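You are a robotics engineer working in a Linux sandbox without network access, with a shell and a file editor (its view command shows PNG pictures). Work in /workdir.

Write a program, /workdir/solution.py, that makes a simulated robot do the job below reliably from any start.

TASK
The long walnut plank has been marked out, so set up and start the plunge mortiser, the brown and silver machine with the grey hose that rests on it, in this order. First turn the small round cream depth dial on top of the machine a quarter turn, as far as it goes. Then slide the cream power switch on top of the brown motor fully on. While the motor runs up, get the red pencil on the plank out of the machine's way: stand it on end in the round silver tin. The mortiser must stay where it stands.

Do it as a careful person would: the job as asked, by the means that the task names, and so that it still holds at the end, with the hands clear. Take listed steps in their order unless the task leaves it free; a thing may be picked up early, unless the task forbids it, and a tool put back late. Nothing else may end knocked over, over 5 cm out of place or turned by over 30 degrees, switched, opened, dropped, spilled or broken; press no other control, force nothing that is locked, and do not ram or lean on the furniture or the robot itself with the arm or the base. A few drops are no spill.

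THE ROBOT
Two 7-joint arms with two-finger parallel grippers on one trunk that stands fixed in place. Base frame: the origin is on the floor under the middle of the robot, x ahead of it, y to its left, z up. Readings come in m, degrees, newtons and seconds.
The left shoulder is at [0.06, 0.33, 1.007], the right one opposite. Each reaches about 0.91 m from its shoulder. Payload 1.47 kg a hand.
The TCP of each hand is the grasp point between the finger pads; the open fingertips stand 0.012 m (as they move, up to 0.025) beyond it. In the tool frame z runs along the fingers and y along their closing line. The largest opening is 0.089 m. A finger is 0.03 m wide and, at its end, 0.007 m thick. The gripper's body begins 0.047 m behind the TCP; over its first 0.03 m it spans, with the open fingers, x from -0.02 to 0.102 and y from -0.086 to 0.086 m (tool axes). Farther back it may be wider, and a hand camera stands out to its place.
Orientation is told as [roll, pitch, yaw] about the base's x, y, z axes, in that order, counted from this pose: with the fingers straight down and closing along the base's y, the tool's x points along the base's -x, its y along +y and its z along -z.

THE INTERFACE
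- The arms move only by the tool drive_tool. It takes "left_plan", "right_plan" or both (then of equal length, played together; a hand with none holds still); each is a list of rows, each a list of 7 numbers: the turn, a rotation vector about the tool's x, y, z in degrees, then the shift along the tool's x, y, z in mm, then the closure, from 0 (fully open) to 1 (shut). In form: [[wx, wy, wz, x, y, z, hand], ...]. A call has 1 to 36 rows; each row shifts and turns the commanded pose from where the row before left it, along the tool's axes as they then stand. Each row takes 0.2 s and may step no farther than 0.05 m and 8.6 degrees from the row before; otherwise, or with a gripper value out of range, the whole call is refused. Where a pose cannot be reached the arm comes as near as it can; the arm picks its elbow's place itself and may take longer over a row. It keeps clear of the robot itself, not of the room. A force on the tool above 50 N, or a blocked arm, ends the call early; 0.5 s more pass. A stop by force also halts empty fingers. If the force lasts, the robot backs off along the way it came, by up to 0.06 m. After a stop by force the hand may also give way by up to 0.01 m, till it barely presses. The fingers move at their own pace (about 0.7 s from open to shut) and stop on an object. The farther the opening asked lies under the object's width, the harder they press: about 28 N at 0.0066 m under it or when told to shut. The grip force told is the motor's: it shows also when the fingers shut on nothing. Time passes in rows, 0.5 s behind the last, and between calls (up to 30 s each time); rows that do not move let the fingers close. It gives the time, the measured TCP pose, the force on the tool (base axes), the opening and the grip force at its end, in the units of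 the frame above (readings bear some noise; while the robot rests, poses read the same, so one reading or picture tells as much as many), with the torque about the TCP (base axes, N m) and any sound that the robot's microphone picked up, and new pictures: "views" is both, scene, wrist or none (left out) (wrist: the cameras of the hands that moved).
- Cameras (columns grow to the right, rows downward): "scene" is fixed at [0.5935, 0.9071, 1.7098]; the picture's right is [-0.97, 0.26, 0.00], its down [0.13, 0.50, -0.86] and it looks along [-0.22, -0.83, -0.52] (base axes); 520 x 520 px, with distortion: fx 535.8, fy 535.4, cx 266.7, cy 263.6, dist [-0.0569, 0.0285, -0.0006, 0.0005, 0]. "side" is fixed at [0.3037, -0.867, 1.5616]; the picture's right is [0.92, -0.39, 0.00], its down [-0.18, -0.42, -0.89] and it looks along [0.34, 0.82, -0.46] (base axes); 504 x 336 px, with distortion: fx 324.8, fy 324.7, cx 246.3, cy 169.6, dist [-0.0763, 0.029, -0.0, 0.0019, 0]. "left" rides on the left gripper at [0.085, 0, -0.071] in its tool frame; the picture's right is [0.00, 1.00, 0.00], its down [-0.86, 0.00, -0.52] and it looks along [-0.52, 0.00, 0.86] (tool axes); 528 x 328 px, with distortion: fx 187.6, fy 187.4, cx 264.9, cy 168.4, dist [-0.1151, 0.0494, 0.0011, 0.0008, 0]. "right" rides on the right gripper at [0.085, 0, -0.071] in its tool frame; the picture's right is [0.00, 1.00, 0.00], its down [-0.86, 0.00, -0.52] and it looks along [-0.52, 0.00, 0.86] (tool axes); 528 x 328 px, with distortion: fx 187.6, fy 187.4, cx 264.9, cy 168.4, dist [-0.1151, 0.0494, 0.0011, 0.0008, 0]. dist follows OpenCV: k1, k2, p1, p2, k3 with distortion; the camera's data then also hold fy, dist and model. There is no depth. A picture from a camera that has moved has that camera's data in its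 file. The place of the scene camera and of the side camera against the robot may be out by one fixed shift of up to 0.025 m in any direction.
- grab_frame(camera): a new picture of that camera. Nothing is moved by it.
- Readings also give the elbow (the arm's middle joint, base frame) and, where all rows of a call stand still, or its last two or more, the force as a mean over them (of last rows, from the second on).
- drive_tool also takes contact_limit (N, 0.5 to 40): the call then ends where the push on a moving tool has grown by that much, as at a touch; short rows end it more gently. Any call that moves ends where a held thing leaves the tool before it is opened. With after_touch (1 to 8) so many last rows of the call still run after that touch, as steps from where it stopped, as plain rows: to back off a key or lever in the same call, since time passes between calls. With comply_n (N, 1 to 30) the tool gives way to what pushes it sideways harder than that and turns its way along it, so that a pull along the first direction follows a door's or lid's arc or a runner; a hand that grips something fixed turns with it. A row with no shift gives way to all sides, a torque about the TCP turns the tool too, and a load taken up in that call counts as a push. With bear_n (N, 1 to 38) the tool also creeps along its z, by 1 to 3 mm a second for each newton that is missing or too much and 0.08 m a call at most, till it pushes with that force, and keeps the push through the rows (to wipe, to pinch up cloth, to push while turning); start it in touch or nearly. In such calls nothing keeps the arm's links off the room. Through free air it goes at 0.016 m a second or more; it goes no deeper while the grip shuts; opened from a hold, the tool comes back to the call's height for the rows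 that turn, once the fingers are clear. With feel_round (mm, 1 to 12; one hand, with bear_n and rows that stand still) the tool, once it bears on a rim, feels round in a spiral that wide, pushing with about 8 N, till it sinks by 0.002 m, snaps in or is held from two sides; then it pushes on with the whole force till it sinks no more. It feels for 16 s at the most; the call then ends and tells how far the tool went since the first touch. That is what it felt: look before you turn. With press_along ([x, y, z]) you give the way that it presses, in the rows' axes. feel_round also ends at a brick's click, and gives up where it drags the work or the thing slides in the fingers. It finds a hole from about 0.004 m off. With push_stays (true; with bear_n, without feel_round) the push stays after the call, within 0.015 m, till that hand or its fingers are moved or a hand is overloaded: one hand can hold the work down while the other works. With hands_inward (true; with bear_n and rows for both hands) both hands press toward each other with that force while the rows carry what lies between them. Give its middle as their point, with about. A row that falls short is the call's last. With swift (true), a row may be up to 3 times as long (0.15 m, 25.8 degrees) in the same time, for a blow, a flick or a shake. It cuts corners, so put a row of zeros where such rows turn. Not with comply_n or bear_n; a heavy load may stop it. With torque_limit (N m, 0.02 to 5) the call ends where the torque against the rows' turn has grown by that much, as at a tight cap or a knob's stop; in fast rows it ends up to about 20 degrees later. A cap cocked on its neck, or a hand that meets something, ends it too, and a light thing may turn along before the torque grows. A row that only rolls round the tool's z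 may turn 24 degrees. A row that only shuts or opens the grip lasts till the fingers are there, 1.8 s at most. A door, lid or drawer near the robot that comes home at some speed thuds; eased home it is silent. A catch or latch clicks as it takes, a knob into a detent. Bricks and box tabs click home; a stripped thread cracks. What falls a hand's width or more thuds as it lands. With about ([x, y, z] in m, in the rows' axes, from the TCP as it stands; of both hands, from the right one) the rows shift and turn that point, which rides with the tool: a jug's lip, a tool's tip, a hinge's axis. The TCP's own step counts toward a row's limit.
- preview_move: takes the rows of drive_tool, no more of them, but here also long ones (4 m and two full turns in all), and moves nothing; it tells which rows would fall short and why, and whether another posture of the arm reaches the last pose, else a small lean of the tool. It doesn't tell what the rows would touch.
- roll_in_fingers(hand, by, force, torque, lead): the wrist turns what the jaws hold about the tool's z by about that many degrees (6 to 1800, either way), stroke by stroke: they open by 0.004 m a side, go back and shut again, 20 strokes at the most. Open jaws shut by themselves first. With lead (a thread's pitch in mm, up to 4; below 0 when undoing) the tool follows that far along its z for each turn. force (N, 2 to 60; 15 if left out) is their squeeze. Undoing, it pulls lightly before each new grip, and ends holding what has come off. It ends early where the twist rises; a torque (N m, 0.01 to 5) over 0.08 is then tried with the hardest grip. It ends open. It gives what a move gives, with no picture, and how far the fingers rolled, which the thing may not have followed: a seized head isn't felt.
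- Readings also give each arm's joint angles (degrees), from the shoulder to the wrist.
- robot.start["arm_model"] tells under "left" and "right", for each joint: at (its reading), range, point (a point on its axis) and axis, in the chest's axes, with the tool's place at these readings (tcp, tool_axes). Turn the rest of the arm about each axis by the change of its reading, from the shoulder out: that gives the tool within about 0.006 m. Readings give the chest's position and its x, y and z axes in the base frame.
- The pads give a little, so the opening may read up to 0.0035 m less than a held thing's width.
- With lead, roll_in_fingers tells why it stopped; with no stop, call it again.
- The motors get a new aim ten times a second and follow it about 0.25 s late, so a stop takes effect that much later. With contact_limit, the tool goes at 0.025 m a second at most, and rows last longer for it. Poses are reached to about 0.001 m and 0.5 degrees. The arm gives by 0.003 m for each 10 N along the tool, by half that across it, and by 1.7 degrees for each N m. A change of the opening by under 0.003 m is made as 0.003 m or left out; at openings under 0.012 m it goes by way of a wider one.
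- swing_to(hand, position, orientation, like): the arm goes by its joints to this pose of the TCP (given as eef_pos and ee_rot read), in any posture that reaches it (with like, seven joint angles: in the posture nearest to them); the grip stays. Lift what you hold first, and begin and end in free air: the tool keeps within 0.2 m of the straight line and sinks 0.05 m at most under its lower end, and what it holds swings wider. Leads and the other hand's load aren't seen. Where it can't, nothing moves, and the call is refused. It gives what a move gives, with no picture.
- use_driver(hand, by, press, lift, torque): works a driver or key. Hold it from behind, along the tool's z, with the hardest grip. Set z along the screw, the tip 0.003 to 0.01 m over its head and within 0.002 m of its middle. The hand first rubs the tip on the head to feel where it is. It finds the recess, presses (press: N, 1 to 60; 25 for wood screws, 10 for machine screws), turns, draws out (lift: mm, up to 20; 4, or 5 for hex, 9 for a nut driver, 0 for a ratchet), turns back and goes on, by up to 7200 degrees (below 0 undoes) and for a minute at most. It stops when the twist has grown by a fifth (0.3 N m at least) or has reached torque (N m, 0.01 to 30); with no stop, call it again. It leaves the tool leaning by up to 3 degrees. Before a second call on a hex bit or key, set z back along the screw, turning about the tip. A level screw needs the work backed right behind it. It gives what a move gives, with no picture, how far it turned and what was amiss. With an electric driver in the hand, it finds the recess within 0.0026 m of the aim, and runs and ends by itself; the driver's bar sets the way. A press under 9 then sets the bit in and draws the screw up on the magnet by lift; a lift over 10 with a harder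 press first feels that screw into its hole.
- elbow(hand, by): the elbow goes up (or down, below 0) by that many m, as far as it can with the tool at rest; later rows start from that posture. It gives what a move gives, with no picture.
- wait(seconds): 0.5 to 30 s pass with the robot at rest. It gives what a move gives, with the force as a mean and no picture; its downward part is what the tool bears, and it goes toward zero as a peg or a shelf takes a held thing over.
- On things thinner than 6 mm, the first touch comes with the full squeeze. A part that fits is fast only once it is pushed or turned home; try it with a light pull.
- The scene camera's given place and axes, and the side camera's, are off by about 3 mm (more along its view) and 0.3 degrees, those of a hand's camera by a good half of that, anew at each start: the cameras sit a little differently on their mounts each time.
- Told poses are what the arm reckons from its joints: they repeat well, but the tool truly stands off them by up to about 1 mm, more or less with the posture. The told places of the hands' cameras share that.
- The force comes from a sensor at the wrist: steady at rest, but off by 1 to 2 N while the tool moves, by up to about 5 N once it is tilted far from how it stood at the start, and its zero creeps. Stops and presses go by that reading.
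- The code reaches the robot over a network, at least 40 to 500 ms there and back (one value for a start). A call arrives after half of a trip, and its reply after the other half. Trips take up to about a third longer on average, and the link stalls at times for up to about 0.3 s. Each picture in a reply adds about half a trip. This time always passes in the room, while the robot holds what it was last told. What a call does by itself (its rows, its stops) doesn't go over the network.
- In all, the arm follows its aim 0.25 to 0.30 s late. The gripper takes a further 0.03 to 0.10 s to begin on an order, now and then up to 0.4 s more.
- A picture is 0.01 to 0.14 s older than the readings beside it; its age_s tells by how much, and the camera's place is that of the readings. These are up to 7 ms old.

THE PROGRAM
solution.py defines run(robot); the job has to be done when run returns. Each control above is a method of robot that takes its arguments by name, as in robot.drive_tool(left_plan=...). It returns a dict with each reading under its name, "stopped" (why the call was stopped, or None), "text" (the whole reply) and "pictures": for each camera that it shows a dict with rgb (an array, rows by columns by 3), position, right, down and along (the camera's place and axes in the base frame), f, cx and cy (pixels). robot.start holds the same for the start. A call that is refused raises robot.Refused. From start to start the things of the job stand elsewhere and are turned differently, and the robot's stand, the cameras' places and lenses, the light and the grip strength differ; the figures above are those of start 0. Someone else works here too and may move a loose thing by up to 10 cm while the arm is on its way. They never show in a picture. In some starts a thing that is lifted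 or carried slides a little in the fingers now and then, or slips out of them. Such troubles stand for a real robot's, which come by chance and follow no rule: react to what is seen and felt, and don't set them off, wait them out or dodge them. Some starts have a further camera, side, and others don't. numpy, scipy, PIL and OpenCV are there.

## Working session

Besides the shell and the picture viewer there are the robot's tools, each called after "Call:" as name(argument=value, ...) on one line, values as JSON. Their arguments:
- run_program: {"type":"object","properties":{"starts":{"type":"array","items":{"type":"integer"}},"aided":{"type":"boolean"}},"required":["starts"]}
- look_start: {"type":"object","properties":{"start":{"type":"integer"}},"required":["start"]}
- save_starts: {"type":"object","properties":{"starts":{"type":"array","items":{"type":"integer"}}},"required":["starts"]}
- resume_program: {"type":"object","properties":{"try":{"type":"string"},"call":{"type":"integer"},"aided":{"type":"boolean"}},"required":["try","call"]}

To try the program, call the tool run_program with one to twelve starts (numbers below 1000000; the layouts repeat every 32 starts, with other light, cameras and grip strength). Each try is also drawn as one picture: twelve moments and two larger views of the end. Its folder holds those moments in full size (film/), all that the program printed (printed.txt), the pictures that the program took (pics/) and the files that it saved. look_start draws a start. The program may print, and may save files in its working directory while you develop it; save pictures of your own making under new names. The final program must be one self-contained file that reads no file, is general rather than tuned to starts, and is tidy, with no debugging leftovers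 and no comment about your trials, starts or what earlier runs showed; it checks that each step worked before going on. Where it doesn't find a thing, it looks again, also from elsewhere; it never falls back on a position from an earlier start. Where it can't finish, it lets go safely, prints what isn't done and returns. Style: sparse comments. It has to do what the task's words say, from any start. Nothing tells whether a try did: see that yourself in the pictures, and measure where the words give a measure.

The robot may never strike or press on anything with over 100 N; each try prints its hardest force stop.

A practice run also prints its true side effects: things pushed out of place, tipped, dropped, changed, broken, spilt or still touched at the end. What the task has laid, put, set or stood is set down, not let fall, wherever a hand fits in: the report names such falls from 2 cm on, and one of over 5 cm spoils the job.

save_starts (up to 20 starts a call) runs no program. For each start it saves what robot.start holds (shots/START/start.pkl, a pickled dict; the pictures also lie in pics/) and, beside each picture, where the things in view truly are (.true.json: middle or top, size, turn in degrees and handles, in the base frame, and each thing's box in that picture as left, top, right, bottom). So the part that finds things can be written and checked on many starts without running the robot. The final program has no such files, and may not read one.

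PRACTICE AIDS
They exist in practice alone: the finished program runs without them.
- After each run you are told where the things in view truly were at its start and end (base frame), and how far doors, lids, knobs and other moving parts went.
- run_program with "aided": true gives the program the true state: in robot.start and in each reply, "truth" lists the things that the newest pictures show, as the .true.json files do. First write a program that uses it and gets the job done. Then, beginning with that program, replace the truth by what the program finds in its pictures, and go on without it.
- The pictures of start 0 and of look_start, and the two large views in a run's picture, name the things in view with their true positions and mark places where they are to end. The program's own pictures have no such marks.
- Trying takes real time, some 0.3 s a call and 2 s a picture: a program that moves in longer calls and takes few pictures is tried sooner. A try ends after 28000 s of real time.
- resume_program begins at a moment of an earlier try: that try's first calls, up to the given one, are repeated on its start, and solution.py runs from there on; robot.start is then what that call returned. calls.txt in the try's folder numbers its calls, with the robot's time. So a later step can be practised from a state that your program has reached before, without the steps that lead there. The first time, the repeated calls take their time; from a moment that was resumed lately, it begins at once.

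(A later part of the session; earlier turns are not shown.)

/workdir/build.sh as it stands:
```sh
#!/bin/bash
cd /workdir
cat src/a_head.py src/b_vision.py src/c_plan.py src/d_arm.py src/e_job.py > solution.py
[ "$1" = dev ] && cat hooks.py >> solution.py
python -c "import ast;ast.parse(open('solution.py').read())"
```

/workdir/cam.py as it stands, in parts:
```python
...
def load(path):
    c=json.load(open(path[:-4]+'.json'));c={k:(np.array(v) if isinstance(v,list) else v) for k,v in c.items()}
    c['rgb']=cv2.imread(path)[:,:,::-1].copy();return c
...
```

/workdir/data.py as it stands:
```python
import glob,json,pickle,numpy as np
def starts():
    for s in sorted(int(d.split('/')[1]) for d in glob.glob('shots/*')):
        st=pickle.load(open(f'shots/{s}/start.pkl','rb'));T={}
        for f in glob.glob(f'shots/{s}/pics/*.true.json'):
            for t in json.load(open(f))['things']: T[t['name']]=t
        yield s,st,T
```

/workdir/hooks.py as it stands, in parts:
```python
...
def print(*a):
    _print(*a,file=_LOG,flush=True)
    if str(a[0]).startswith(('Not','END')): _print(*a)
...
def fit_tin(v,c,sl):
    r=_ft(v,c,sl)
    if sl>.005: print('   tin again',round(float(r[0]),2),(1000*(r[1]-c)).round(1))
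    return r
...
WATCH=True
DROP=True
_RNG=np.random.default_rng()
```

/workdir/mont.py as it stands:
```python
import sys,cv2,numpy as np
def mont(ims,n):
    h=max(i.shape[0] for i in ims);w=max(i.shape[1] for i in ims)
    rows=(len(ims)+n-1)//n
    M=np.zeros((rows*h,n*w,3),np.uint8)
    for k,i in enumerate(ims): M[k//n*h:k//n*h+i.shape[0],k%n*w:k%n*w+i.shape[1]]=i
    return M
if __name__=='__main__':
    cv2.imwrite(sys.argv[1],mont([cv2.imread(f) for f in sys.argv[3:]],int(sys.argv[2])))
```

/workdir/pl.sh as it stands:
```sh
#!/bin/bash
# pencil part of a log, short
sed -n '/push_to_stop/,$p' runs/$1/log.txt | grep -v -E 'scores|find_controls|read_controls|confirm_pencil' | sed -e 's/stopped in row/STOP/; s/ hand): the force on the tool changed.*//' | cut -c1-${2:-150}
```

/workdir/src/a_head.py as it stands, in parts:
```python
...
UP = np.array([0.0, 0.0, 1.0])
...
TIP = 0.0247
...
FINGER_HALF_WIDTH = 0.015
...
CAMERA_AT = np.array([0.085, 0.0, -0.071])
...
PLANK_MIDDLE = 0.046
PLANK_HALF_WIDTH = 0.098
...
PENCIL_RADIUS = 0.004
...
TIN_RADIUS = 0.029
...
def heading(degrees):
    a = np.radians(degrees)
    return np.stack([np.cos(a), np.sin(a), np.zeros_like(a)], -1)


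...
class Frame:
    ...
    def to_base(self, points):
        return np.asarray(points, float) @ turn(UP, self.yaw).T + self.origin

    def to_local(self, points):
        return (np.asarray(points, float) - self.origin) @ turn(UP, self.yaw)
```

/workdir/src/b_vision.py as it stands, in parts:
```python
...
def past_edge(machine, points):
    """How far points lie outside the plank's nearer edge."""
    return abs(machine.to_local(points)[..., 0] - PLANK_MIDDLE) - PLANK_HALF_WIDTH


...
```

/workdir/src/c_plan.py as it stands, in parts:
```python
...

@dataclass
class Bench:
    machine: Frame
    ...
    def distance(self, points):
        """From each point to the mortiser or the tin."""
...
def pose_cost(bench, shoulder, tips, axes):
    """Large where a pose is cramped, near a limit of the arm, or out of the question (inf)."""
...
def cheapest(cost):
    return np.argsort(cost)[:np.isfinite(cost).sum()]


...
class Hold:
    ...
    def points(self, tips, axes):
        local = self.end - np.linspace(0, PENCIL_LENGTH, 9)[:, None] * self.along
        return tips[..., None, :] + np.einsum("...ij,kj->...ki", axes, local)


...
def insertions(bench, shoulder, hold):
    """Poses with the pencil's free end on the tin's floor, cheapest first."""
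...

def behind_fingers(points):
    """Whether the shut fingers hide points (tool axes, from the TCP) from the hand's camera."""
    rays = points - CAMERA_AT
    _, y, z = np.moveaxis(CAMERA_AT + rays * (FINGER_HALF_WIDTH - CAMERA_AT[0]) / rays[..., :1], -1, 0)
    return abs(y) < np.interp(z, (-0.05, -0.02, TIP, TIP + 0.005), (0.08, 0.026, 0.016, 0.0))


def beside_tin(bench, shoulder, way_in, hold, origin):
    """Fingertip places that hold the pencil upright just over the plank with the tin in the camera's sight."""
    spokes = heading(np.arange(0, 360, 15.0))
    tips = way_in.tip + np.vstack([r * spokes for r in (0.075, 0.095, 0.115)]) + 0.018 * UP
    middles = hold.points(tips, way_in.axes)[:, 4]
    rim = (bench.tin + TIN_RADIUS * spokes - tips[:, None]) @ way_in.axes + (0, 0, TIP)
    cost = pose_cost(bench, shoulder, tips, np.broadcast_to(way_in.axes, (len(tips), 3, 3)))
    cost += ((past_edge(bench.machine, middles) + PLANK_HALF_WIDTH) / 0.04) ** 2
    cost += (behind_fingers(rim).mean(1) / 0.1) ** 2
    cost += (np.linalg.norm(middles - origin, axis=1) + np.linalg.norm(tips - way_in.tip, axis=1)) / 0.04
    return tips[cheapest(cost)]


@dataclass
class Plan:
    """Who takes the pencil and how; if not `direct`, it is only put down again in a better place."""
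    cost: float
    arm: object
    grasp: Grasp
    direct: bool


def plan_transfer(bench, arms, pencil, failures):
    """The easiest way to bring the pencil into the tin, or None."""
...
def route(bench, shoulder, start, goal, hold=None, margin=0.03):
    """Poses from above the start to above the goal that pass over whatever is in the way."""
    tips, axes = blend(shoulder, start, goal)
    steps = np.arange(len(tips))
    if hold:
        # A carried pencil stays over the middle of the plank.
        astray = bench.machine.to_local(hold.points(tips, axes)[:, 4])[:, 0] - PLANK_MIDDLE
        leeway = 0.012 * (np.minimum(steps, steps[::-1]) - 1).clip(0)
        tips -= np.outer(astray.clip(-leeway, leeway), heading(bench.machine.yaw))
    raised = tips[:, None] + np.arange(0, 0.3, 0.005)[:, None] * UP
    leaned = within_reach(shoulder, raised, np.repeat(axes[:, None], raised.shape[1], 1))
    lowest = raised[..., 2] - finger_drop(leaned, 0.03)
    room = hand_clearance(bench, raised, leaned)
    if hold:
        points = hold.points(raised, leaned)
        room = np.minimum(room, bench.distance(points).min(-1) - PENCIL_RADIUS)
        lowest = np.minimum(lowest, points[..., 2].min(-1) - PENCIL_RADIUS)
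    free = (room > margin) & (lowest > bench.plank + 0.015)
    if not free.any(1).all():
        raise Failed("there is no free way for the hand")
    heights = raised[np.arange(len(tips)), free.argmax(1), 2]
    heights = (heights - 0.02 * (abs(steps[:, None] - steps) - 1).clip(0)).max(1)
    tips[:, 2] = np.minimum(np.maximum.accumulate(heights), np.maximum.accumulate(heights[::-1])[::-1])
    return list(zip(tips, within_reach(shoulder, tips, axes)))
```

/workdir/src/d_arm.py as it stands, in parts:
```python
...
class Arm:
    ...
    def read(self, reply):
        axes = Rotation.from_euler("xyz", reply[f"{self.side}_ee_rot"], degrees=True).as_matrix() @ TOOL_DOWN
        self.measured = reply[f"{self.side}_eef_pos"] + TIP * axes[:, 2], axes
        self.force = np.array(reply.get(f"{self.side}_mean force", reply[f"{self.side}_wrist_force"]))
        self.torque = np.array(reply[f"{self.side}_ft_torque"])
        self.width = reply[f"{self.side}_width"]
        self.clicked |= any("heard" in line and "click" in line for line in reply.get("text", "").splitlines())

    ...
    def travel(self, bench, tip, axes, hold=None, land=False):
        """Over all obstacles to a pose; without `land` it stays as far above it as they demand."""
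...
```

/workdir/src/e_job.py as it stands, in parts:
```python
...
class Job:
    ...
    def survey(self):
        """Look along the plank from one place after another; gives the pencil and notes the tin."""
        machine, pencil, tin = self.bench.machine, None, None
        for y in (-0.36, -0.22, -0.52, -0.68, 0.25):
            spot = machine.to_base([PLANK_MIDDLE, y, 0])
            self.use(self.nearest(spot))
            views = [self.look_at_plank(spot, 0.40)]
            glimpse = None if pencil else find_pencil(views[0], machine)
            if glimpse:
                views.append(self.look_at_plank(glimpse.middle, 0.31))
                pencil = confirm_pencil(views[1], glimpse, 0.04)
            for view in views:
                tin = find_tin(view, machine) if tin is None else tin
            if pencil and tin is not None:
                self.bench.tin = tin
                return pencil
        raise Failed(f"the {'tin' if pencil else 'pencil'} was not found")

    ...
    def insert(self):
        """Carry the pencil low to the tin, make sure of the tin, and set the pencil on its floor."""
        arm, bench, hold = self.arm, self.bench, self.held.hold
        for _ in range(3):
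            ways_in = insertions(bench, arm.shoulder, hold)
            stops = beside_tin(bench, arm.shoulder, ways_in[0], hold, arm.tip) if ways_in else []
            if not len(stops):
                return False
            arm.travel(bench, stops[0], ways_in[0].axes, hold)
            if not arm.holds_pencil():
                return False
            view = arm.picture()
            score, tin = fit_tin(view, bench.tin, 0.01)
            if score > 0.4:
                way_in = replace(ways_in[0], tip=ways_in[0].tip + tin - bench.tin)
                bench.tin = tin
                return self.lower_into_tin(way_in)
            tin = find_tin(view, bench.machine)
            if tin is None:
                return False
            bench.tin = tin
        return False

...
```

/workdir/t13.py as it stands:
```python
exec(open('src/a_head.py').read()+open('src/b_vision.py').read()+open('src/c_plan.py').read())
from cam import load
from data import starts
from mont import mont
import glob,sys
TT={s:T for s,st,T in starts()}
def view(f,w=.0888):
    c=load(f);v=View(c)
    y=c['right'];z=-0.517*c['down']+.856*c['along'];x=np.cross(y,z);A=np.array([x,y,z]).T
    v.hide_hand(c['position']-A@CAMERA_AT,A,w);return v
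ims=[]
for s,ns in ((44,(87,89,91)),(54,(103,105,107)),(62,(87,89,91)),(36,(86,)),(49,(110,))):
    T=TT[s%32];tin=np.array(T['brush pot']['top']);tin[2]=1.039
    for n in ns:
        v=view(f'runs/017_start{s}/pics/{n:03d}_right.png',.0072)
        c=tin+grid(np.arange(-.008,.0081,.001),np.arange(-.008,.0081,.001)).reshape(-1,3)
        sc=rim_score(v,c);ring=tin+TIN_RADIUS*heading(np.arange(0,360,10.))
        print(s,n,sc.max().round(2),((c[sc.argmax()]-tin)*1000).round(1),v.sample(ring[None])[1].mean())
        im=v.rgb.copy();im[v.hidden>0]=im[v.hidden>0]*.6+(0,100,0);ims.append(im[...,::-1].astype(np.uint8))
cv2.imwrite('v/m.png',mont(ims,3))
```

```bash
cd /workdir; ./pl.sh 018_start82 210 | sed -n '/286 pick/,/304 lower/p'; for s in 79 82; do grep -B3 'tin again' runs/018_start$s/log.txt | grep -E '#|again'|cut -c1-120; ls runs/018_start$s/pics | grep right.png | tr '\n' ' '; done; for s in 67 73 78 82; do echo $s; grep -E 'STOP|stopped' runs/018_start$s/log.txt | grep -E 'held th' | cut -c1-170; done
```

```text
286 pick -> True
  #128 295 drive r 36 p[0.7056, -0.4419, 1.2008] q[-84, 18, 78, 96, 19, 34, -46] F[-0.32, -0.3, 0.02] Tz0.02 w0.0077  
   TRUTH pencil [[0.737, -0.429, 1.137], 26.0, 86]
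   INHAND centre [-32.  -1.  40.] model [-40.   0.  33.]
  #129 296 drive r 1 p[0.7056, -0.442, 1.2007] q[-84, 18, 78, 96, 19, 34, -46] F[-0.28, -0.3, 0.23] Tz0.02 w0.0077  
   INHAND centre [-32.  -1.  40.] model [-40.   0.  33.]
   INHAND centre [-32.  -1.  40.] model [-40.   0.  33.]
   tin again 0.5 [-0.9  4.2 -0. ]
  #131 298 drive r 10 p[0.6921, -0.383, 1.231] q[-97, 9, 92, 98, 26, 35, -44] F[-0.3, -0.5, 0.5] Tz0.05 w0.0 STOP 5 (right hand): the held thing left the tool; the comma ['heard: thud, thud']
   TRUTH pencil [[0.388, -0.545, 0.131], -32.0, 67]
   INHAND centre [-1096.    46.   329.] model [-40.   0.  33.]
  #132 300 drive r 2 p[0.6917, -0.3829, 1.2311] q[-98, 9, 93, 98, 26, 35, -44] F[-0.27, -0.35, 0.18] Tz0.04 w0.0241  
   TRUTH pencil [[0.458, -0.616, 0.004], -34.0, 54]
   INHAND centre [-1176.   136.   436.] model [-40.   0.  33.]
  #133 304 drive r 14 p[0.6305, -0.4054, 1.3173] q[-124, 18, 121, 93, 11, 47, -33] F[-0.23, -0.17, 0.2] Tz0.03 w0.0241  
304 lower_into_tin -> True
   tin again 0.39 [1.3 1.5 0. ]
   tin again 0.34 [0.2 0.8 0. ]
   tin again 0.97 [ 1.2 -4.5 -0. ]
000_right.png 069_right.png 072_right.png 076_right.png 080_right.png 082_right.png 086_right.png 089_right.png 103_right.png 106_right.png 110_right.png 113_right.png 122_right.png 130_right.png 133_right.png 137_right.png 140_right.png 148_right.png 156_right.png 158_right.png 162_right.png 165_right.png 174_right.png 182_right.png 184_right.png   #129 296 drive r 1 p[0.7056, -0.442, 1.2007] q[-84, 18, 78, 96, 19, 34, -46] F[-0.28, -0.3, 0.23] Tz0.02 w0.0077  
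   tin again 0.5 [-0.9  4.2 -0. ]
000_right.png 069_right.png 072_right.png 077_right.png 081_right.png 094_right.png 096_right.png 100_right.png 103_right.png 117_right.png 120_right.png 123_right.png 127_right.png 139_right.png 142_right.png 145_right.png 149_right.png 158_right.png 164_right.png 166_right.png 169_right.png 171_right.png 173_right.png 175_right.png 178_right.png 180_right.png 67
  #64 140 drive r 26 p[0.7656, -0.2003, 1.1184] q[22, 23, -5, 81, -46, 46, 85] F[-1.1, -0.2, 0.6] Tz0.06 w0.0 stopped in row 20 (right hand): the held thing left the tool
  #107 232 drive r 1 p[0.7804, -0.2103, 0.9847] q[14, 49, 9, 49, -36, 75, -84] F[-1.58, 0.41, 5.77] Tz-0.03 w0.0 stopped in row 1 (right hand): the held thing left the to
73
  #69 150 drive r 36 p[0.7025, -0.2822, 1.0926] q[-37, 5, 42, 114, 28, 16, -88] F[0.4, -0.4, -0.4] Tz0.03 w0.0 stopped in row 26 (right hand): the held thing left the too
78
  #86 176 drive r 29 p[0.7564, -0.2615, 1.0288] q[-3, 28, 19, 80, -37, 53, -61] F[-0.9, -0.1, 0.5] Tz0.04 w0.0 stopped in row 8 (right hand): the held thing left the tool
82
  #68 159 drive r 35 p[0.6903, -0.1593, 1.0725] q[-29, 10, 45, 110, -1, 19, -78] F[-0.4, -0.3, 0.0] Tz0.01 w0.0 stopped in row 19 (right hand): the held thing left the to
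  #108 245 drive r 27 p[0.7228, -0.4625, 1.1174] q[-69, 29, 56, 93, 53, 46, -95] F[-0.4, -0.44, 0.24] Tz0.02 w0.0 stopped in row 27 (right hand): the held thing left the 
  #131 298 drive r 10 p[0.6921, -0.383, 1.231] q[-97, 9, 92, 98, 26, 35, -44] F[-0.3, -0.5, 0.5] Tz0.05 w0.0 stopped in row 5 (right hand): the held thing left the tool; 
```

```bash
cd /workdir; ./pl.sh 018_start82 150 | sed -n '/238 pick/,/286 pick/p' | grep -E 'TRUTH|survey|#1(08|2[0-9])'; python mont.py v/m.png 3 runs/018_start79/pics/{122,148,174}_right.png runs/018_start82/pics/{149,158,164}_right.png
```

```text
  #108 245 drive r 27 p[0.7228, -0.4625, 1.1174] q[-69, 29, 56, 93, 53, 46, -95] F[-0.4, -0.44, 0.24] Tz0.02 w0.0 STOP 27 (right hand): the held thing
   TRUTH pencil [[0.806, -0.397, 0.953], 38.0, 112]
   TRUTH pencil [[0.806, -0.397, 0.953], 38.0, 111]
260 survey -> P<[0.8062, -0.3946, 0.9542] [0.7845, 0.6202, 0.0] 1>
  #120 277 drive r 11 p[0.7602, -0.4401, 0.9781] q[-39, 43, 34, 70, 11, 58, 109] F[-0.2, -0.3, 0.9] Tz0.02 w0.0315 STOP 11 (right
  #122 279 drive r 2 p[0.7602, -0.4401, 0.9784] q[-39, 43, 34, 70, 11, 58, 109] F[-0.2, -0.2, 2.8] Tz0.01 w0.0234  
  #123 281 drive r 1 p[0.7601, -0.44, 0.9784] q[-39, 43, 34, 70, 11, 58, 109] F[-0.31, -0.11, 2.85] Tz0.02 w0.0178  
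   TRUTH pencil [[0.807, -0.397, 0.953], 39.0, 111]
  #124 282 drive r 1 p[0.7599, -0.4399, 0.9783] q[-40, 43, 34, 70, 11, 58, 109] F[-0.6, 0.08, 2.97] Tz0.04 w0.0112  
   TRUTH pencil [[0.807, -0.398, 0.953], 42.0, 111]
  #125 283 drive r 1 p[0.7598, -0.4405, 0.9782] q[-39, 43, 34, 70, 11, 58, 109] F[-0.13, -0.41, 2.91] Tz0.03 w0.0077  
   TRUTH pencil [[0.803, -0.393, 0.953], 48.0, 115]
  #126 284 drive r 2 p[0.7598, -0.4404, 0.9782] q[-39, 43, 34, 70, 11, 58, 109] F[-0.14, -0.51, 2.83] Tz0.01 w0.0077  
  #127 286 drive r 5 p[0.7601, -0.4399, 0.9928] q[-39, 42, 34, 68, 11, 60, 110] F[-0.34, -0.26, 0.23] Tz0.0 w0.0077  
   TRUTH pencil [[0.802, -0.392, 0.959], 49.0, 114]
```

View /workdir/v/m.png

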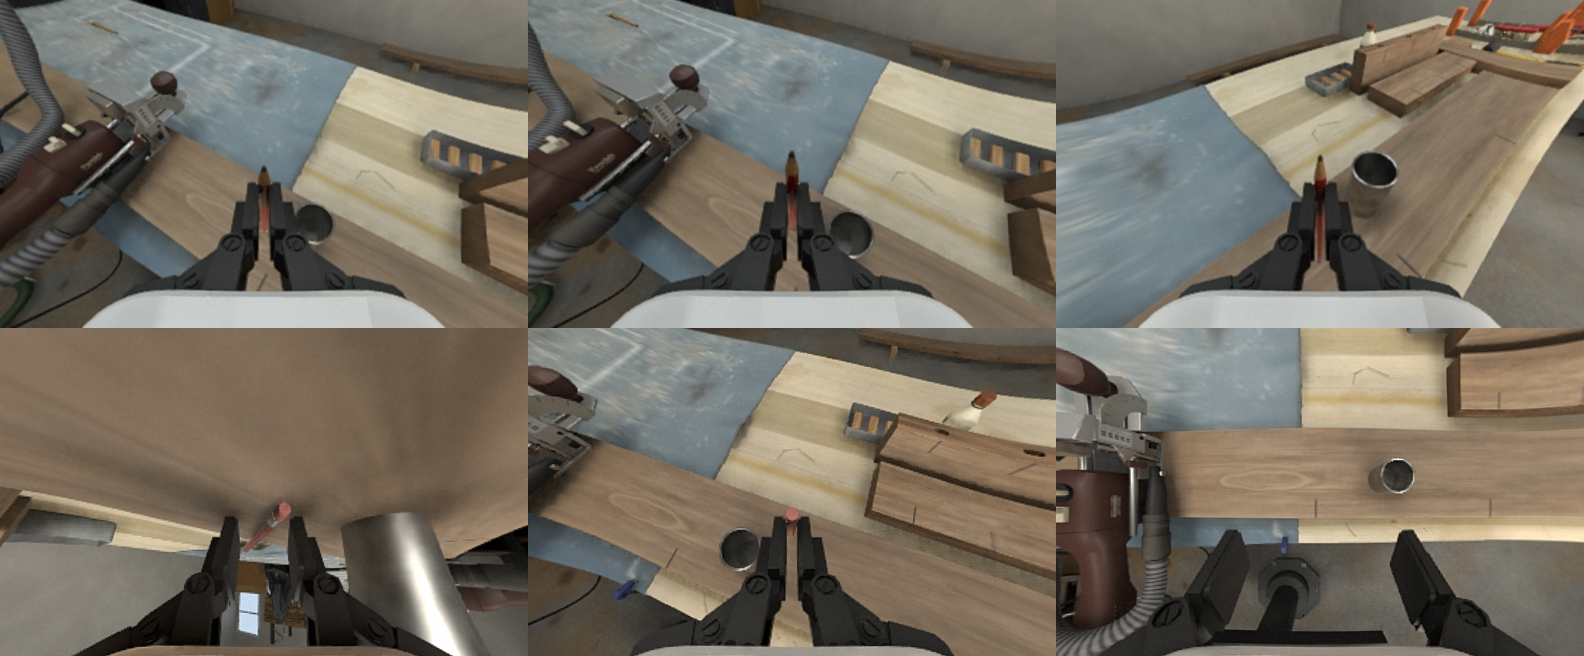

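```bash
cd /workdir; cp src/c_plan.py /tmp/c_plan_old.py; cat > t14.py <<'EOF'
import sys
exec(open('tmc.py').read().split('def f(j)')[0])
def f(j):
    s,n,b,p=j;r=plan_transfer(b,arms,p,Counter())
    if r is None or not r.direct: return None
    a,g=r.arm,r.grasp;i=insertions(b,a.shoulder,g.hold)[0]
    start=(g.tip+.015*UP,g.axes);t0=time.time()
    try: st=beside_tin(b,a.shoulder,i,g.hold,start[0])[0]
    except Exception: st=beside_tin(b,a.shoulder,start,i,g.hold)
    t0=time.time()-t0
    if st is None: return s,n,None
    w=route(b,a.shoulder,start,(st,i.axes),g.hold);T,A=map(np.array,zip(*w))
    low=g.hold.points(T,A)[...,2].min(1)-b.plank
    w2=route(b,a.shoulder,w[-1],(i.tip-.11*i.down,i.axes),g.hold);T2,A2=map(np.array,zip(*w2));low2=g.hold.points(T2,A2)[...,2].min(1)-b.plank
    t=T[-1];rim=(b.tin+TIN_RADIUS*heading(np.arange(0,360,10.))-t)@A[-1]+(0,0,TIP)
    return s,n,behind_fingers(rim).mean().round(2),float(past_edge(b.machine,g.hold.points(t,i.axes)[4]).round(3)),float(np.linalg.norm((t-i.tip)[:2]).round(3)),float(pose_cost(b,a.shoulder,t,i.axes).round(1)),low.max().round(3),low.mean().round(3),low[-1].round(3),low2.max().round(3),len(w),round(t0,2)
R=[r for r in Pool(2).map(f,[j for j in jobs if j[1]<4]) if r]
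print([r for r in R if r[2] is None]);R=[r for r in R if r[2] is not None]
np.set_printoptions(suppress=True,linewidth=150)
print('hidden edge dist posecost maxlow meanlow endlow max2 rows time')
A=np.array(R);print(np.percentile(A[:,2:],[5,25,50,75,90,95,100],axis=0).round(3))
EOF
python t14.py
python - <<'EOF'
p='/workdir/src/c_plan.py';s=open(p).read()
old=s[s.index('def behind_fingers'):s.index('@dataclass\nclass Plan')]
s=s.replace(old,'')
s=s.rstrip('\n')+'''


def behind_fingers(points):
    """Whether the shut fingers hide points (tool axes, from the TCP) from the hand's camera."""
    rays = points - CAMERA_AT
    _, y, z = np.moveaxis(CAMERA_AT + rays * (FINGER_HALF_WIDTH - CAMERA_AT[0]) / rays[..., :1], -1, 0)
    return abs(y) < np.interp(z, (-0.05, -0.02, TIP, TIP + 0.005), (0.08, 0.026, 0.016, 0.0))


def beside_tin(bench, shoulder, start, way_in, hold):
    """A fingertip place, reached by a low way, with the pencil upright and the tin in sight; or None."""
    spokes = heading(np.arange(0, 360, 20.0))
    stops = way_in.tip + np.vstack([0.08 * spokes, 0.11 * spokes]) + 0.018 * UP
    cost = pose_cost(bench, shoulder, stops, np.broadcast_to(way_in.axes, (len(stops), 3, 3)))
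    cost += ((past_edge(bench.machine, hold.points(stops, way_in.axes)[:, 4]) + PLANK_HALF_WIDTH) / 0.04) ** 2
    cost += (np.linalg.norm(stops - start[0], axis=1) + np.linalg.norm(stops - way_in.tip, axis=1)) / 0.04
    best = np.inf, None
    for i in cheapest(cost):
        if cost[i] < best[0]:
            tips, axes = map(np.array, zip(*route(bench, shoulder, start, (stops[i], way_in.axes), hold)))
            heights = hold.points(tips, axes)[..., 2].min(1) - bench.plank
            hidden = behind_fingers((bench.tin + TIN_RADIUS * spokes - tips[-1]) @ axes[-1] + (0, 0, TIP)).mean()
            total = cost[i] + (heights - 0.03).clip(0).sum() / 0.1 + (hidden / 0.1) ** 2
            best = min(best, (total, stops[i]), key=lambda b: b[0])
    return best[1]


'''
s=s.replace("room = np.minimum(room, bench.distance(points).min(-1) - PENCIL_RADIUS)","room = np.minimum(room, bench.distance(points).min(-1) + 0.005)")
open(p,'w').write(s)
EOF
python t14.py
```

```text
[]
hidden edge dist posecost maxlow meanlow endlow max2 rows time
[[ 0.    -0.097  0.075  0.     0.032  0.028  0.022  0.127 20.     0.   ]
 [ 0.    -0.093  0.095  0.     0.044  0.031  0.022  0.128 23.     0.   ]
 [ 0.    -0.086  0.095  0.     0.063  0.038  0.022  0.128 28.     0.   ]
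 [ 0.    -0.077  0.095  0.3    0.128  0.079  0.023  0.128 31.     0.   ]
 [ 0.134 -0.061  0.115  0.6    0.135  0.097  0.058  0.128 35.     0.   ]
 [ 0.387 -0.029  0.115  1.18   0.136  0.114  0.077  0.129 36.     0.   ]
 [ 0.44  -0.024  0.115  3.9    0.175  0.127  0.117  0.129 56.     0.   ]]
[]
hidden edge dist posecost maxlow meanlow endlow max2 rows time
[[ 0.    -0.096  0.08   0.     0.032  0.028  0.022  0.118 20.     0.02 ]
 [ 0.    -0.089  0.08   0.     0.038  0.03   0.022  0.118 23.     0.07 ]
 [ 0.    -0.084  0.11   0.     0.053  0.035  0.022  0.119 28.     0.22 ]
 [ 0.015 -0.062  0.11   0.4    0.085  0.046  0.022  0.119 31.     0.41 ]
 [ 0.06  -0.022  0.11   1.3    0.12   0.071  0.023  0.119 35.     0.524]
 [ 0.06  -0.006  0.11   2.09   0.122  0.073  0.023  0.12  36.     0.588]
 [ 0.17   0.008  0.11   4.6    0.135  0.087  0.023  0.12  56.     0.91 ]]
```

```bash
cd /workdir; python - <<'EOF'
p='/workdir/src/c_plan.py';s=open(p).read()
s=s.replace("""    cost += ((past_edge(bench.machine, hold.points(stops, way_in.axes)[:, 4]) + PLANK_HALF_WIDTH) / 0.04) ** 2
""","""    astray = bench.machine.to_local(hold.points(stops, way_in.axes)[:, 4])[:, 0] - PLANK_MIDDLE
    cost += (astray / np.where(astray < 0, 0.018, 0.03)) ** 2
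""")
open(p,'w').write(s)
EOF
sed -i 's/float(past_edge(b.machine,g.hold.points(t,i.axes)\[4\]).round(3))/float((b.machine.to_local(g.hold.points(t,i.axes)[4])[0]-PLANK_MIDDLE).round(3))/; s/\[5,25,50/[0,5,25,50/' t14.py; python t14.py
```

```text
[]
hidden edge dist posecost maxlow meanlow endlow max2 rows time
[[ 0.    -0.066  0.08   0.     0.032  0.027  0.022  0.117 19.     0.01 ]
 [ 0.    -0.042  0.08   0.     0.032  0.028  0.022  0.118 20.     0.01 ]
 [ 0.    -0.008  0.08   0.     0.042  0.031  0.022  0.118 23.     0.05 ]
 [ 0.     0.002  0.11   0.     0.06   0.037  0.022  0.118 28.     0.17 ]
 [ 0.     0.012  0.11   0.2    0.113  0.061  0.022  0.119 31.     0.33 ]
 [ 0.06   0.015  0.11   0.68   0.121  0.073  0.023  0.119 35.     0.46 ]
 [ 0.06   0.016  0.11   1.3    0.124  0.077  0.023  0.119 36.     0.499]
 [ 0.14   0.046  0.11   4.6    0.128  0.101  0.08   0.12  56.     0.73 ]]
```

```bash
cd /workdir; ./pl.sh 018_start67 170 | sed -n '/172 pick/,/267 pick/p' | grep -v -E 'find_|scores' | tail -52;  ./pl.sh 018_start75 170 | sed -n '/162 pick/,/202 pick/p' | tail -12
```

```text
  #85 179 drive r 2 p[0.7532, -0.3203, 1.1389] q[-24, 15, 24, 92, 18, 32, -73] F[-0.98, -0.01, 0.0] Tz-0.04 w0.0201  
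  #86 180 drive r 4 p[0.7532, -0.3202, 1.1591] q[-23, 14, 24, 89, 17, 35, -71] F[-1.0, 0.0, 0.03] Tz-0.05 w0.0201  
  #87 184 drive r 17 p[0.7049, -0.124, 1.2457] q[15, 29, 13, 44, -19, 78, 23] F[-0.86, 0.09, 0.5] Tz0.0 w0.0201  
  #88 186 drive r 2 p[0.7048, -0.1245, 1.246] q[15, 28, 13, 45, -19, 78, 23] F[-0.77, 0.15, 0.33] Tz-0.03 w0.0887  
  #90 192 drive r 26 p[0.4017, -0.4211, 1.3102] q[-6, -20, -6, 82, -3, 103, 2] F[-0.68, 0.25, 0.06] Tz0.0 w0.0887  
  #91 199 drive l 29 p[0.7038, 0.0182, 1.2455] q[26, 33, 12, 42, -26, 71, 36] F[0.54, -0.38, 0.19] Tz0.01 w0.0887  
  #93 206 drive l 30 p[0.4012, 0.4197, 1.3124] q[0, -20, -9, 82, -5, 103, 5] F[0.02, -0.03, -0.07] Tz0.0 w0.0887  
  #94 211 drive r 21 p[0.7057, -0.2841, 1.249] q[3, 17, 3, 60, -4, 72, 6] F[-0.27, 0.04, 0.41] Tz0.0 w0.0887  
  #96 214 drive r 8 p[0.7114, -0.2608, 1.1746] q[4, 13, 4, 78, -5, 57, 9] F[-0.51, 0.25, 0.22] Tz-0.03 w0.0887  
   confirm score 0.3 [-0.  -0.2 -0. ]
214 survey -> P<[0.783, -0.2609, 0.9549] [0.0133, 0.9999, 0.0] 1>
plan_transfer (np.float64(12.4), 'right', [0.04, 29.0, 180.0], 'side', 8, 'swivel', 24, np.True_)
  #98 215 drive r 2 p[0.7114, -0.2608, 1.1746] q[4, 13, 4, 78, -5, 57, 9] F[-0.62, 0.18, 0.32] Tz-0.03 w0.0316  
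  #99 221 drive r 26 p[0.7757, -0.2102, 1.0258] q[14, 49, 9, 43, -36, 80, -87] F[-0.24, 0.29, 0.8] Tz0.01 w0.0316  
   confirm score 0.35 [-0. -5.  0.]
  #101 224 drive r 10 p[0.7819, -0.2107, 0.9933] q[14, 51, 9, 44, -36, 77, -86] F[-0.3, 0.24, 0.66] Tz0.0 w0.0316  
  #102 226 drive r 11 p[0.7817, -0.2104, 0.9818] q[14, 50, 9, 47, -36, 76, -85] F[-0.6, 0.2, 1.3] Tz0.01 w0.0316 STOP 8 (right
   confirm score 0.35 [-2.  -1.4 -0. ]
  #104 227 drive r 2 p[0.7817, -0.2102, 0.9816] q[14, 50, 9, 47, -36, 75, -85] F[0.2, 0.6, 2.2] Tz-0.01 w0.0236  
  #105 229 drive r 2 p[0.7811, -0.2105, 0.981] q[14, 50, 9, 47, -36, 75, -85] F[-1.8, 0.1, 4.1] Tz0.01 w0.018  
  #106 230 drive r 2 p[0.7811, -0.2106, 0.9806] q[14, 50, 9, 47, -36, 76, -85] F[-2.0, 0.2, 3.9] Tz-0.01 w0.0133  
   TRUTH pencil [[0.784, -0.261, 0.953], 89.0, 54]
  #107 232 drive r 1 p[0.7804, -0.2103, 0.9847] q[14, 49, 9, 49, -36, 75, -84] F[-1.58, 0.41, 5.77] Tz-0.03 w0.0 STOP 1 (right hand): the held thing left the tool; the co
   TRUTH pencil [[0.793, -0.26, 0.953], 97.0, 52]
  #108 232 drive r 2 p[0.7805, -0.2102, 0.9848] q[14, 49, 9, 49, -36, 74, -85] F[-0.46, 0.09, 1.97] Tz0.0 w0.0  
   TRUTH pencil [[0.793, -0.26, 0.953], 97.0, 53]
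232 pick -> False
  #109 234 drive r 2 p[0.7805, -0.2101, 0.9841] q[14, 49, 9, 49, -36, 74, -84] F[-0.26, 0.13, 1.19] Tz-0.02 w0.0201  
   TRUTH pencil [[0.798, -0.259, 0.953], 97.0, 126]
  #110 235 drive r 4 p[0.7805, -0.2102, 1.0045] q[14, 50, 9, 44, -36, 78, -86] F[-0.25, -0.04, 0.81] Tz0.0 w0.0201  
  #111 241 drive r 27 p[0.705, -0.124, 1.246] q[20, 29, 4, 44, -13, 78, 22] F[-0.71, 0.1, 0.25] Tz-0.02 w0.0201  
  #112 243 drive r 2 p[0.705, -0.124, 1.2459] q[20, 29, 4, 44, -13, 78, 21] F[-0.65, 0.04, 0.23] Tz-0.02 w0.0887  
  #114 246 drive r 12 p[0.7249, -0.2587, 1.1665] q[6, 16, 2, 76, -5, 57, 9] F[-0.57, 0.06, 0.19] Tz0.0 w0.0887  
   confirm score 0.3 [-1.   1.3 -0. ]
246 survey -> P<[0.795, -0.2601, 0.9549] [-0.1379, 0.9904, 0.0] 1>
plan_transfer (np.float64(10.1), 'right', [0.052, 35.0, 180.0], 'side', 4, 'swivel', 24, np.True_)
  #116 249 drive r 2 p[0.725, -0.2587, 1.1665] q[6, 16, 2, 76, -5, 57, 9] F[-0.65, 0.1, 0.3] Tz-0.02 w0.0316  
  #117 255 drive r 28 p[0.7796, -0.197, 1.026] q[18, 50, 7, 42, -40, 79, -94] F[-0.12, 0.24, 0.9] Tz-0.03 w0.0316  
   confirm score 0.31 [ 6.  -5.7 -0. ]
  #119 258 drive r 10 p[0.7859, -0.1959, 0.9936] q[17, 51, 7, 46, -40, 76, -92] F[-0.22, 0.48, 0.97] Tz-0.02 w0.0316  
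  #120 260 drive r 11 p[0.7863, -0.1955, 0.9804] q[17, 51, 7, 48, -40, 74, -91] F[-0.3, 0.3, 1.2] Tz-0.03 w0.0316 STOP 9 (right
   confirm score 0.26 [-18.   -2.8   0. ]
  #122 261 drive r 2 p[0.7863, -0.1955, 0.9804] q[17, 51, 7, 48, -40, 74, -91] F[0.1, 0.4, 2.7] Tz-0.01 w0.0236  
  #123 263 drive r 2 p[0.7859, -0.1957, 0.9802] q[17, 51, 7, 48, -40, 74, -91] F[-1.3, -0.5, 3.4] Tz-0.02 w0.018  
  #124 264 drive r 2 p[0.7854, -0.1957, 0.98] q[17, 51, 7, 48, -40, 74, -91] F[-1.4, -0.6, 3.6] Tz-0.01 w0.0133  
  #125 265 drive r 1 p[0.7862, -0.1956, 0.9798] q[17, 51, 7, 47, -40, 74, -91] F[-0.55, 0.23, 3.43] Tz-0.02 w0.0068  
   TRUTH pencil [[0.821, -0.251, 0.954], 120.0, 140]
  #126 266 drive r 2 p[0.7862, -0.1958, 0.9798] q[17, 51, 7, 47, -40, 74, -91] F[-0.09, 0.8, 3.51] Tz-0.01 w0.0068  
  #127 267 drive r 5 p[0.7861, -0.1954, 0.9933] q[18, 52, 7, 44, -40, 76, -92] F[-0.35, 0.25, 0.72] Tz-0.01 w0.0068  
   TRUTH pencil [[0.821, -0.251, 0.967], 120.0, 140]
   INHAND centre [-39.  -1.  34.] model [-40.  -0.  34.]
267 pick -> True
183 find_tin -> [0.8367, -0.1495, 1.0401]
183 survey -> P<[0.773, -0.2898, 0.9541] [0.7631, 0.6463, 0.0] 1>
plan_transfer (np.float64(1.3), 'right', [0.052, 15.0, 180.0], 'side', 0, 'swivel', 0, np.True_)
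  #73 186 drive r 2 p[0.7025, -0.2883, 1.1706] q[-3, 11, 9, 82, -5, 56, 7] F[0.53, -1.01, -0.36] Tz0.1 w0.0315  
  #74 193 drive r 32 p[0.7284, -0.3283, 1.0236] q[2, 31, -7, 69, 15, 70, 132] F[0.47, -1.3, -0.26] Tz0.06 w0.0315  
   confirm score 0.29 [ 2.  -3.9  0. ]
  #76 197 drive r 10 p[0.7315, -0.332, 0.9918] q[2, 32, -7, 73, 15, 65, 130] F[0.52, -0.92, -0.21] Tz0.05 w0.0315  
   TRUTH pencil [[0.772, -0.36, 0.953], -137.0, 18]
  #77 200 drive r 11 p[0.7311, -0.3312, 0.9775] q[2, 32, -7, 75, 16, 63, 130] F[0.1, -0.7, 0.4] Tz0.05 w0.0315 STOP 10 (right
   confirm score 0.0 None
  #79 202 drive r 3 p[0.7311, -0.332, 0.9972] q[2, 32, -7, 72, 16, 66, 130] F[0.11, -0.86, -0.26] Tz0.06 w0.0315  
202 pick -> False
```

```bash
cd /workdir; sed -n '/#88 186/,/#96 214/p' runs/018_start67/log.txt | cut -c1-140; ls runs/018_start67/pics | grep -E '(right|left).png' | tr '\n' ' '
```

```text
  #88 186 drive r 2 p[0.7048, -0.1245, 1.246] q[15, 28, 13, 45, -19, 78, 23] F[-0.77, 0.15, 0.33] Tz-0.03 w0.0887  
186 find_pencil -> None
   scores [0.9, 0.34, 0.31]
186 find_tin -> [0.73, -0.3133, 1.0409]
  #90 192 drive r 26 p[0.4017, -0.4211, 1.3102] q[-6, -20, -6, 82, -3, 103, 2] F[-0.68, 0.25, 0.06] Tz0.0 w0.0887  
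  #91 199 drive l 29 p[0.7038, 0.0182, 1.2455] q[26, 33, 12, 42, -26, 71, 36] F[0.54, -0.38, 0.19] Tz0.01 w0.0887  
199 find_pencil -> None
  #93 206 drive l 30 p[0.4012, 0.4197, 1.3124] q[0, -20, -9, 82, -5, 103, 5] F[0.02, -0.03, -0.07] Tz0.0 w0.0887  
  #94 211 drive r 21 p[0.7057, -0.2841, 1.249] q[3, 17, 3, 60, -4, 72, 6] F[-0.27, 0.04, 0.41] Tz0.0 w0.0887  
   scores [0.25, 0.02, 0.02]
211 find_pencil -> P<[0.7828, -0.2609, 0.9549] [0.0192, 0.9998, 0.0] 1>
  #96 214 drive r 8 p[0.7114, -0.2608, 1.1746] q[4, 13, 4, 78, -5, 57, 9] F[-0.51, 0.25, 0.22] Tz-0.03 w0.0887  
000_left.png 000_right.png 005_left.png 008_left.png 011_left.png 013_left.png 041_left.png 061_left.png 066_right.png 068_right.png 072_right.png 075_right.png 090_right.png 092_right.png 096_right.png 099_right.png 113_right.png 117_left.png 121_right.png 123_right.png 127_right.png 130_right.png 141_right.png 144_right.png 147_right.png 151_right.png 159_right.png 167_right.png 169_right.png 
```

```bash
cd /workdir; python mont.py v/m.png 3 runs/018_start67/pics/{113_right,117_left,121_right}.png
```

```text
(no output)
```

View /workdir/v/m.png

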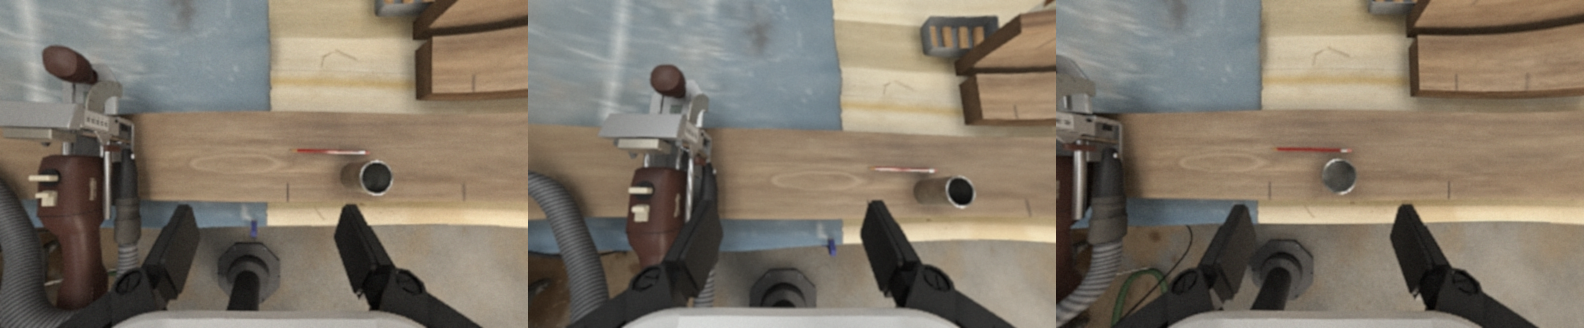

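```bash
cd /workdir; python - <<'EOF'
p='src/e_job.py';s=open(p).read()
s=s.replace("""        for y in (-0.36, -0.22, -0.52, -0.68, 0.25):
            spot = machine.to_base([PLANK_MIDDLE, y, 0])
""","""        for aside, y in itertools.product((0.0, -0.09), (-0.36, -0.52, -0.22, -0.68, 0.25)):
            spot = machine.to_base([PLANK_MIDDLE + aside, y, 0])
""")
s=s.replace("""            stops = beside_tin(bench, arm.shoulder, ways_in[0], hold, arm.tip) if ways_in else []
            if not len(stops):
                return False
            arm.travel(bench, stops[0], ways_in[0].axes, hold)
""","""            stop = beside_tin(bench, arm.shoulder, (arm.tip, arm.axes), ways_in[0], hold) if ways_in else None
            if stop is None:
                return False
            arm.travel(bench, stop, ways_in[0].axes, hold)
""")
s=s.replace("if score > 0.4:","if score > 0.33:")
open(p,'w').write(s)
EOF
sed -i 's/^DROP=True/DROP=False/' hooks.py; ./build.sh dev
cat > t15.py <<'EOF'
# false-positive level of fit_tin on the plank where no tin stands
exec(open('t13.py').read().split('ims=[]')[0])
import re
out=[]
for d in sorted(glob.glob('runs/018_*')):
    s=int(d.split('start')[1]);T=TT[s%32];tin=np.array(T['brush pot']['top']);tin[2]=1.039
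    for f in sorted(glob.glob(d+'/pics/*_right.png'))[3:]:
        c=load(f)
        if not 1.15<c['position'][2]<1.28: continue
        v=view(f,.0072);s0=fit_tin(v,tin,.01)[0]
        if s0<.3: continue
        o=[fit_tin(v,tin+r*heading(a),.01)[0] for r in (.03,.05,.08,.1) for a in range(0,360,45)]
        out.append((s0,max(o)))
print(np.round(out,2).T)
EOF
python t15.py
```

```text
[[0.78 0.57 0.85 0.91 0.91 0.92 0.95 0.83 0.92 0.94 0.95 0.96 0.94 0.76
  0.75 0.74 0.91 0.97 0.95 0.93 0.94 0.86 0.95 0.95 0.97 0.98 0.93 0.98
  0.98 0.96 0.93]
 [0.28 0.29 0.15 0.37 0.13 0.16 0.23 0.16 0.19 0.14 0.33 0.34 0.11 0.14
  0.15 0.11 0.14 0.28 0.31 0.14 0.18 0.18 0.17 0.18 0.18 0.18 0.25 0.15
  0.24 0.19 0.14]]
```

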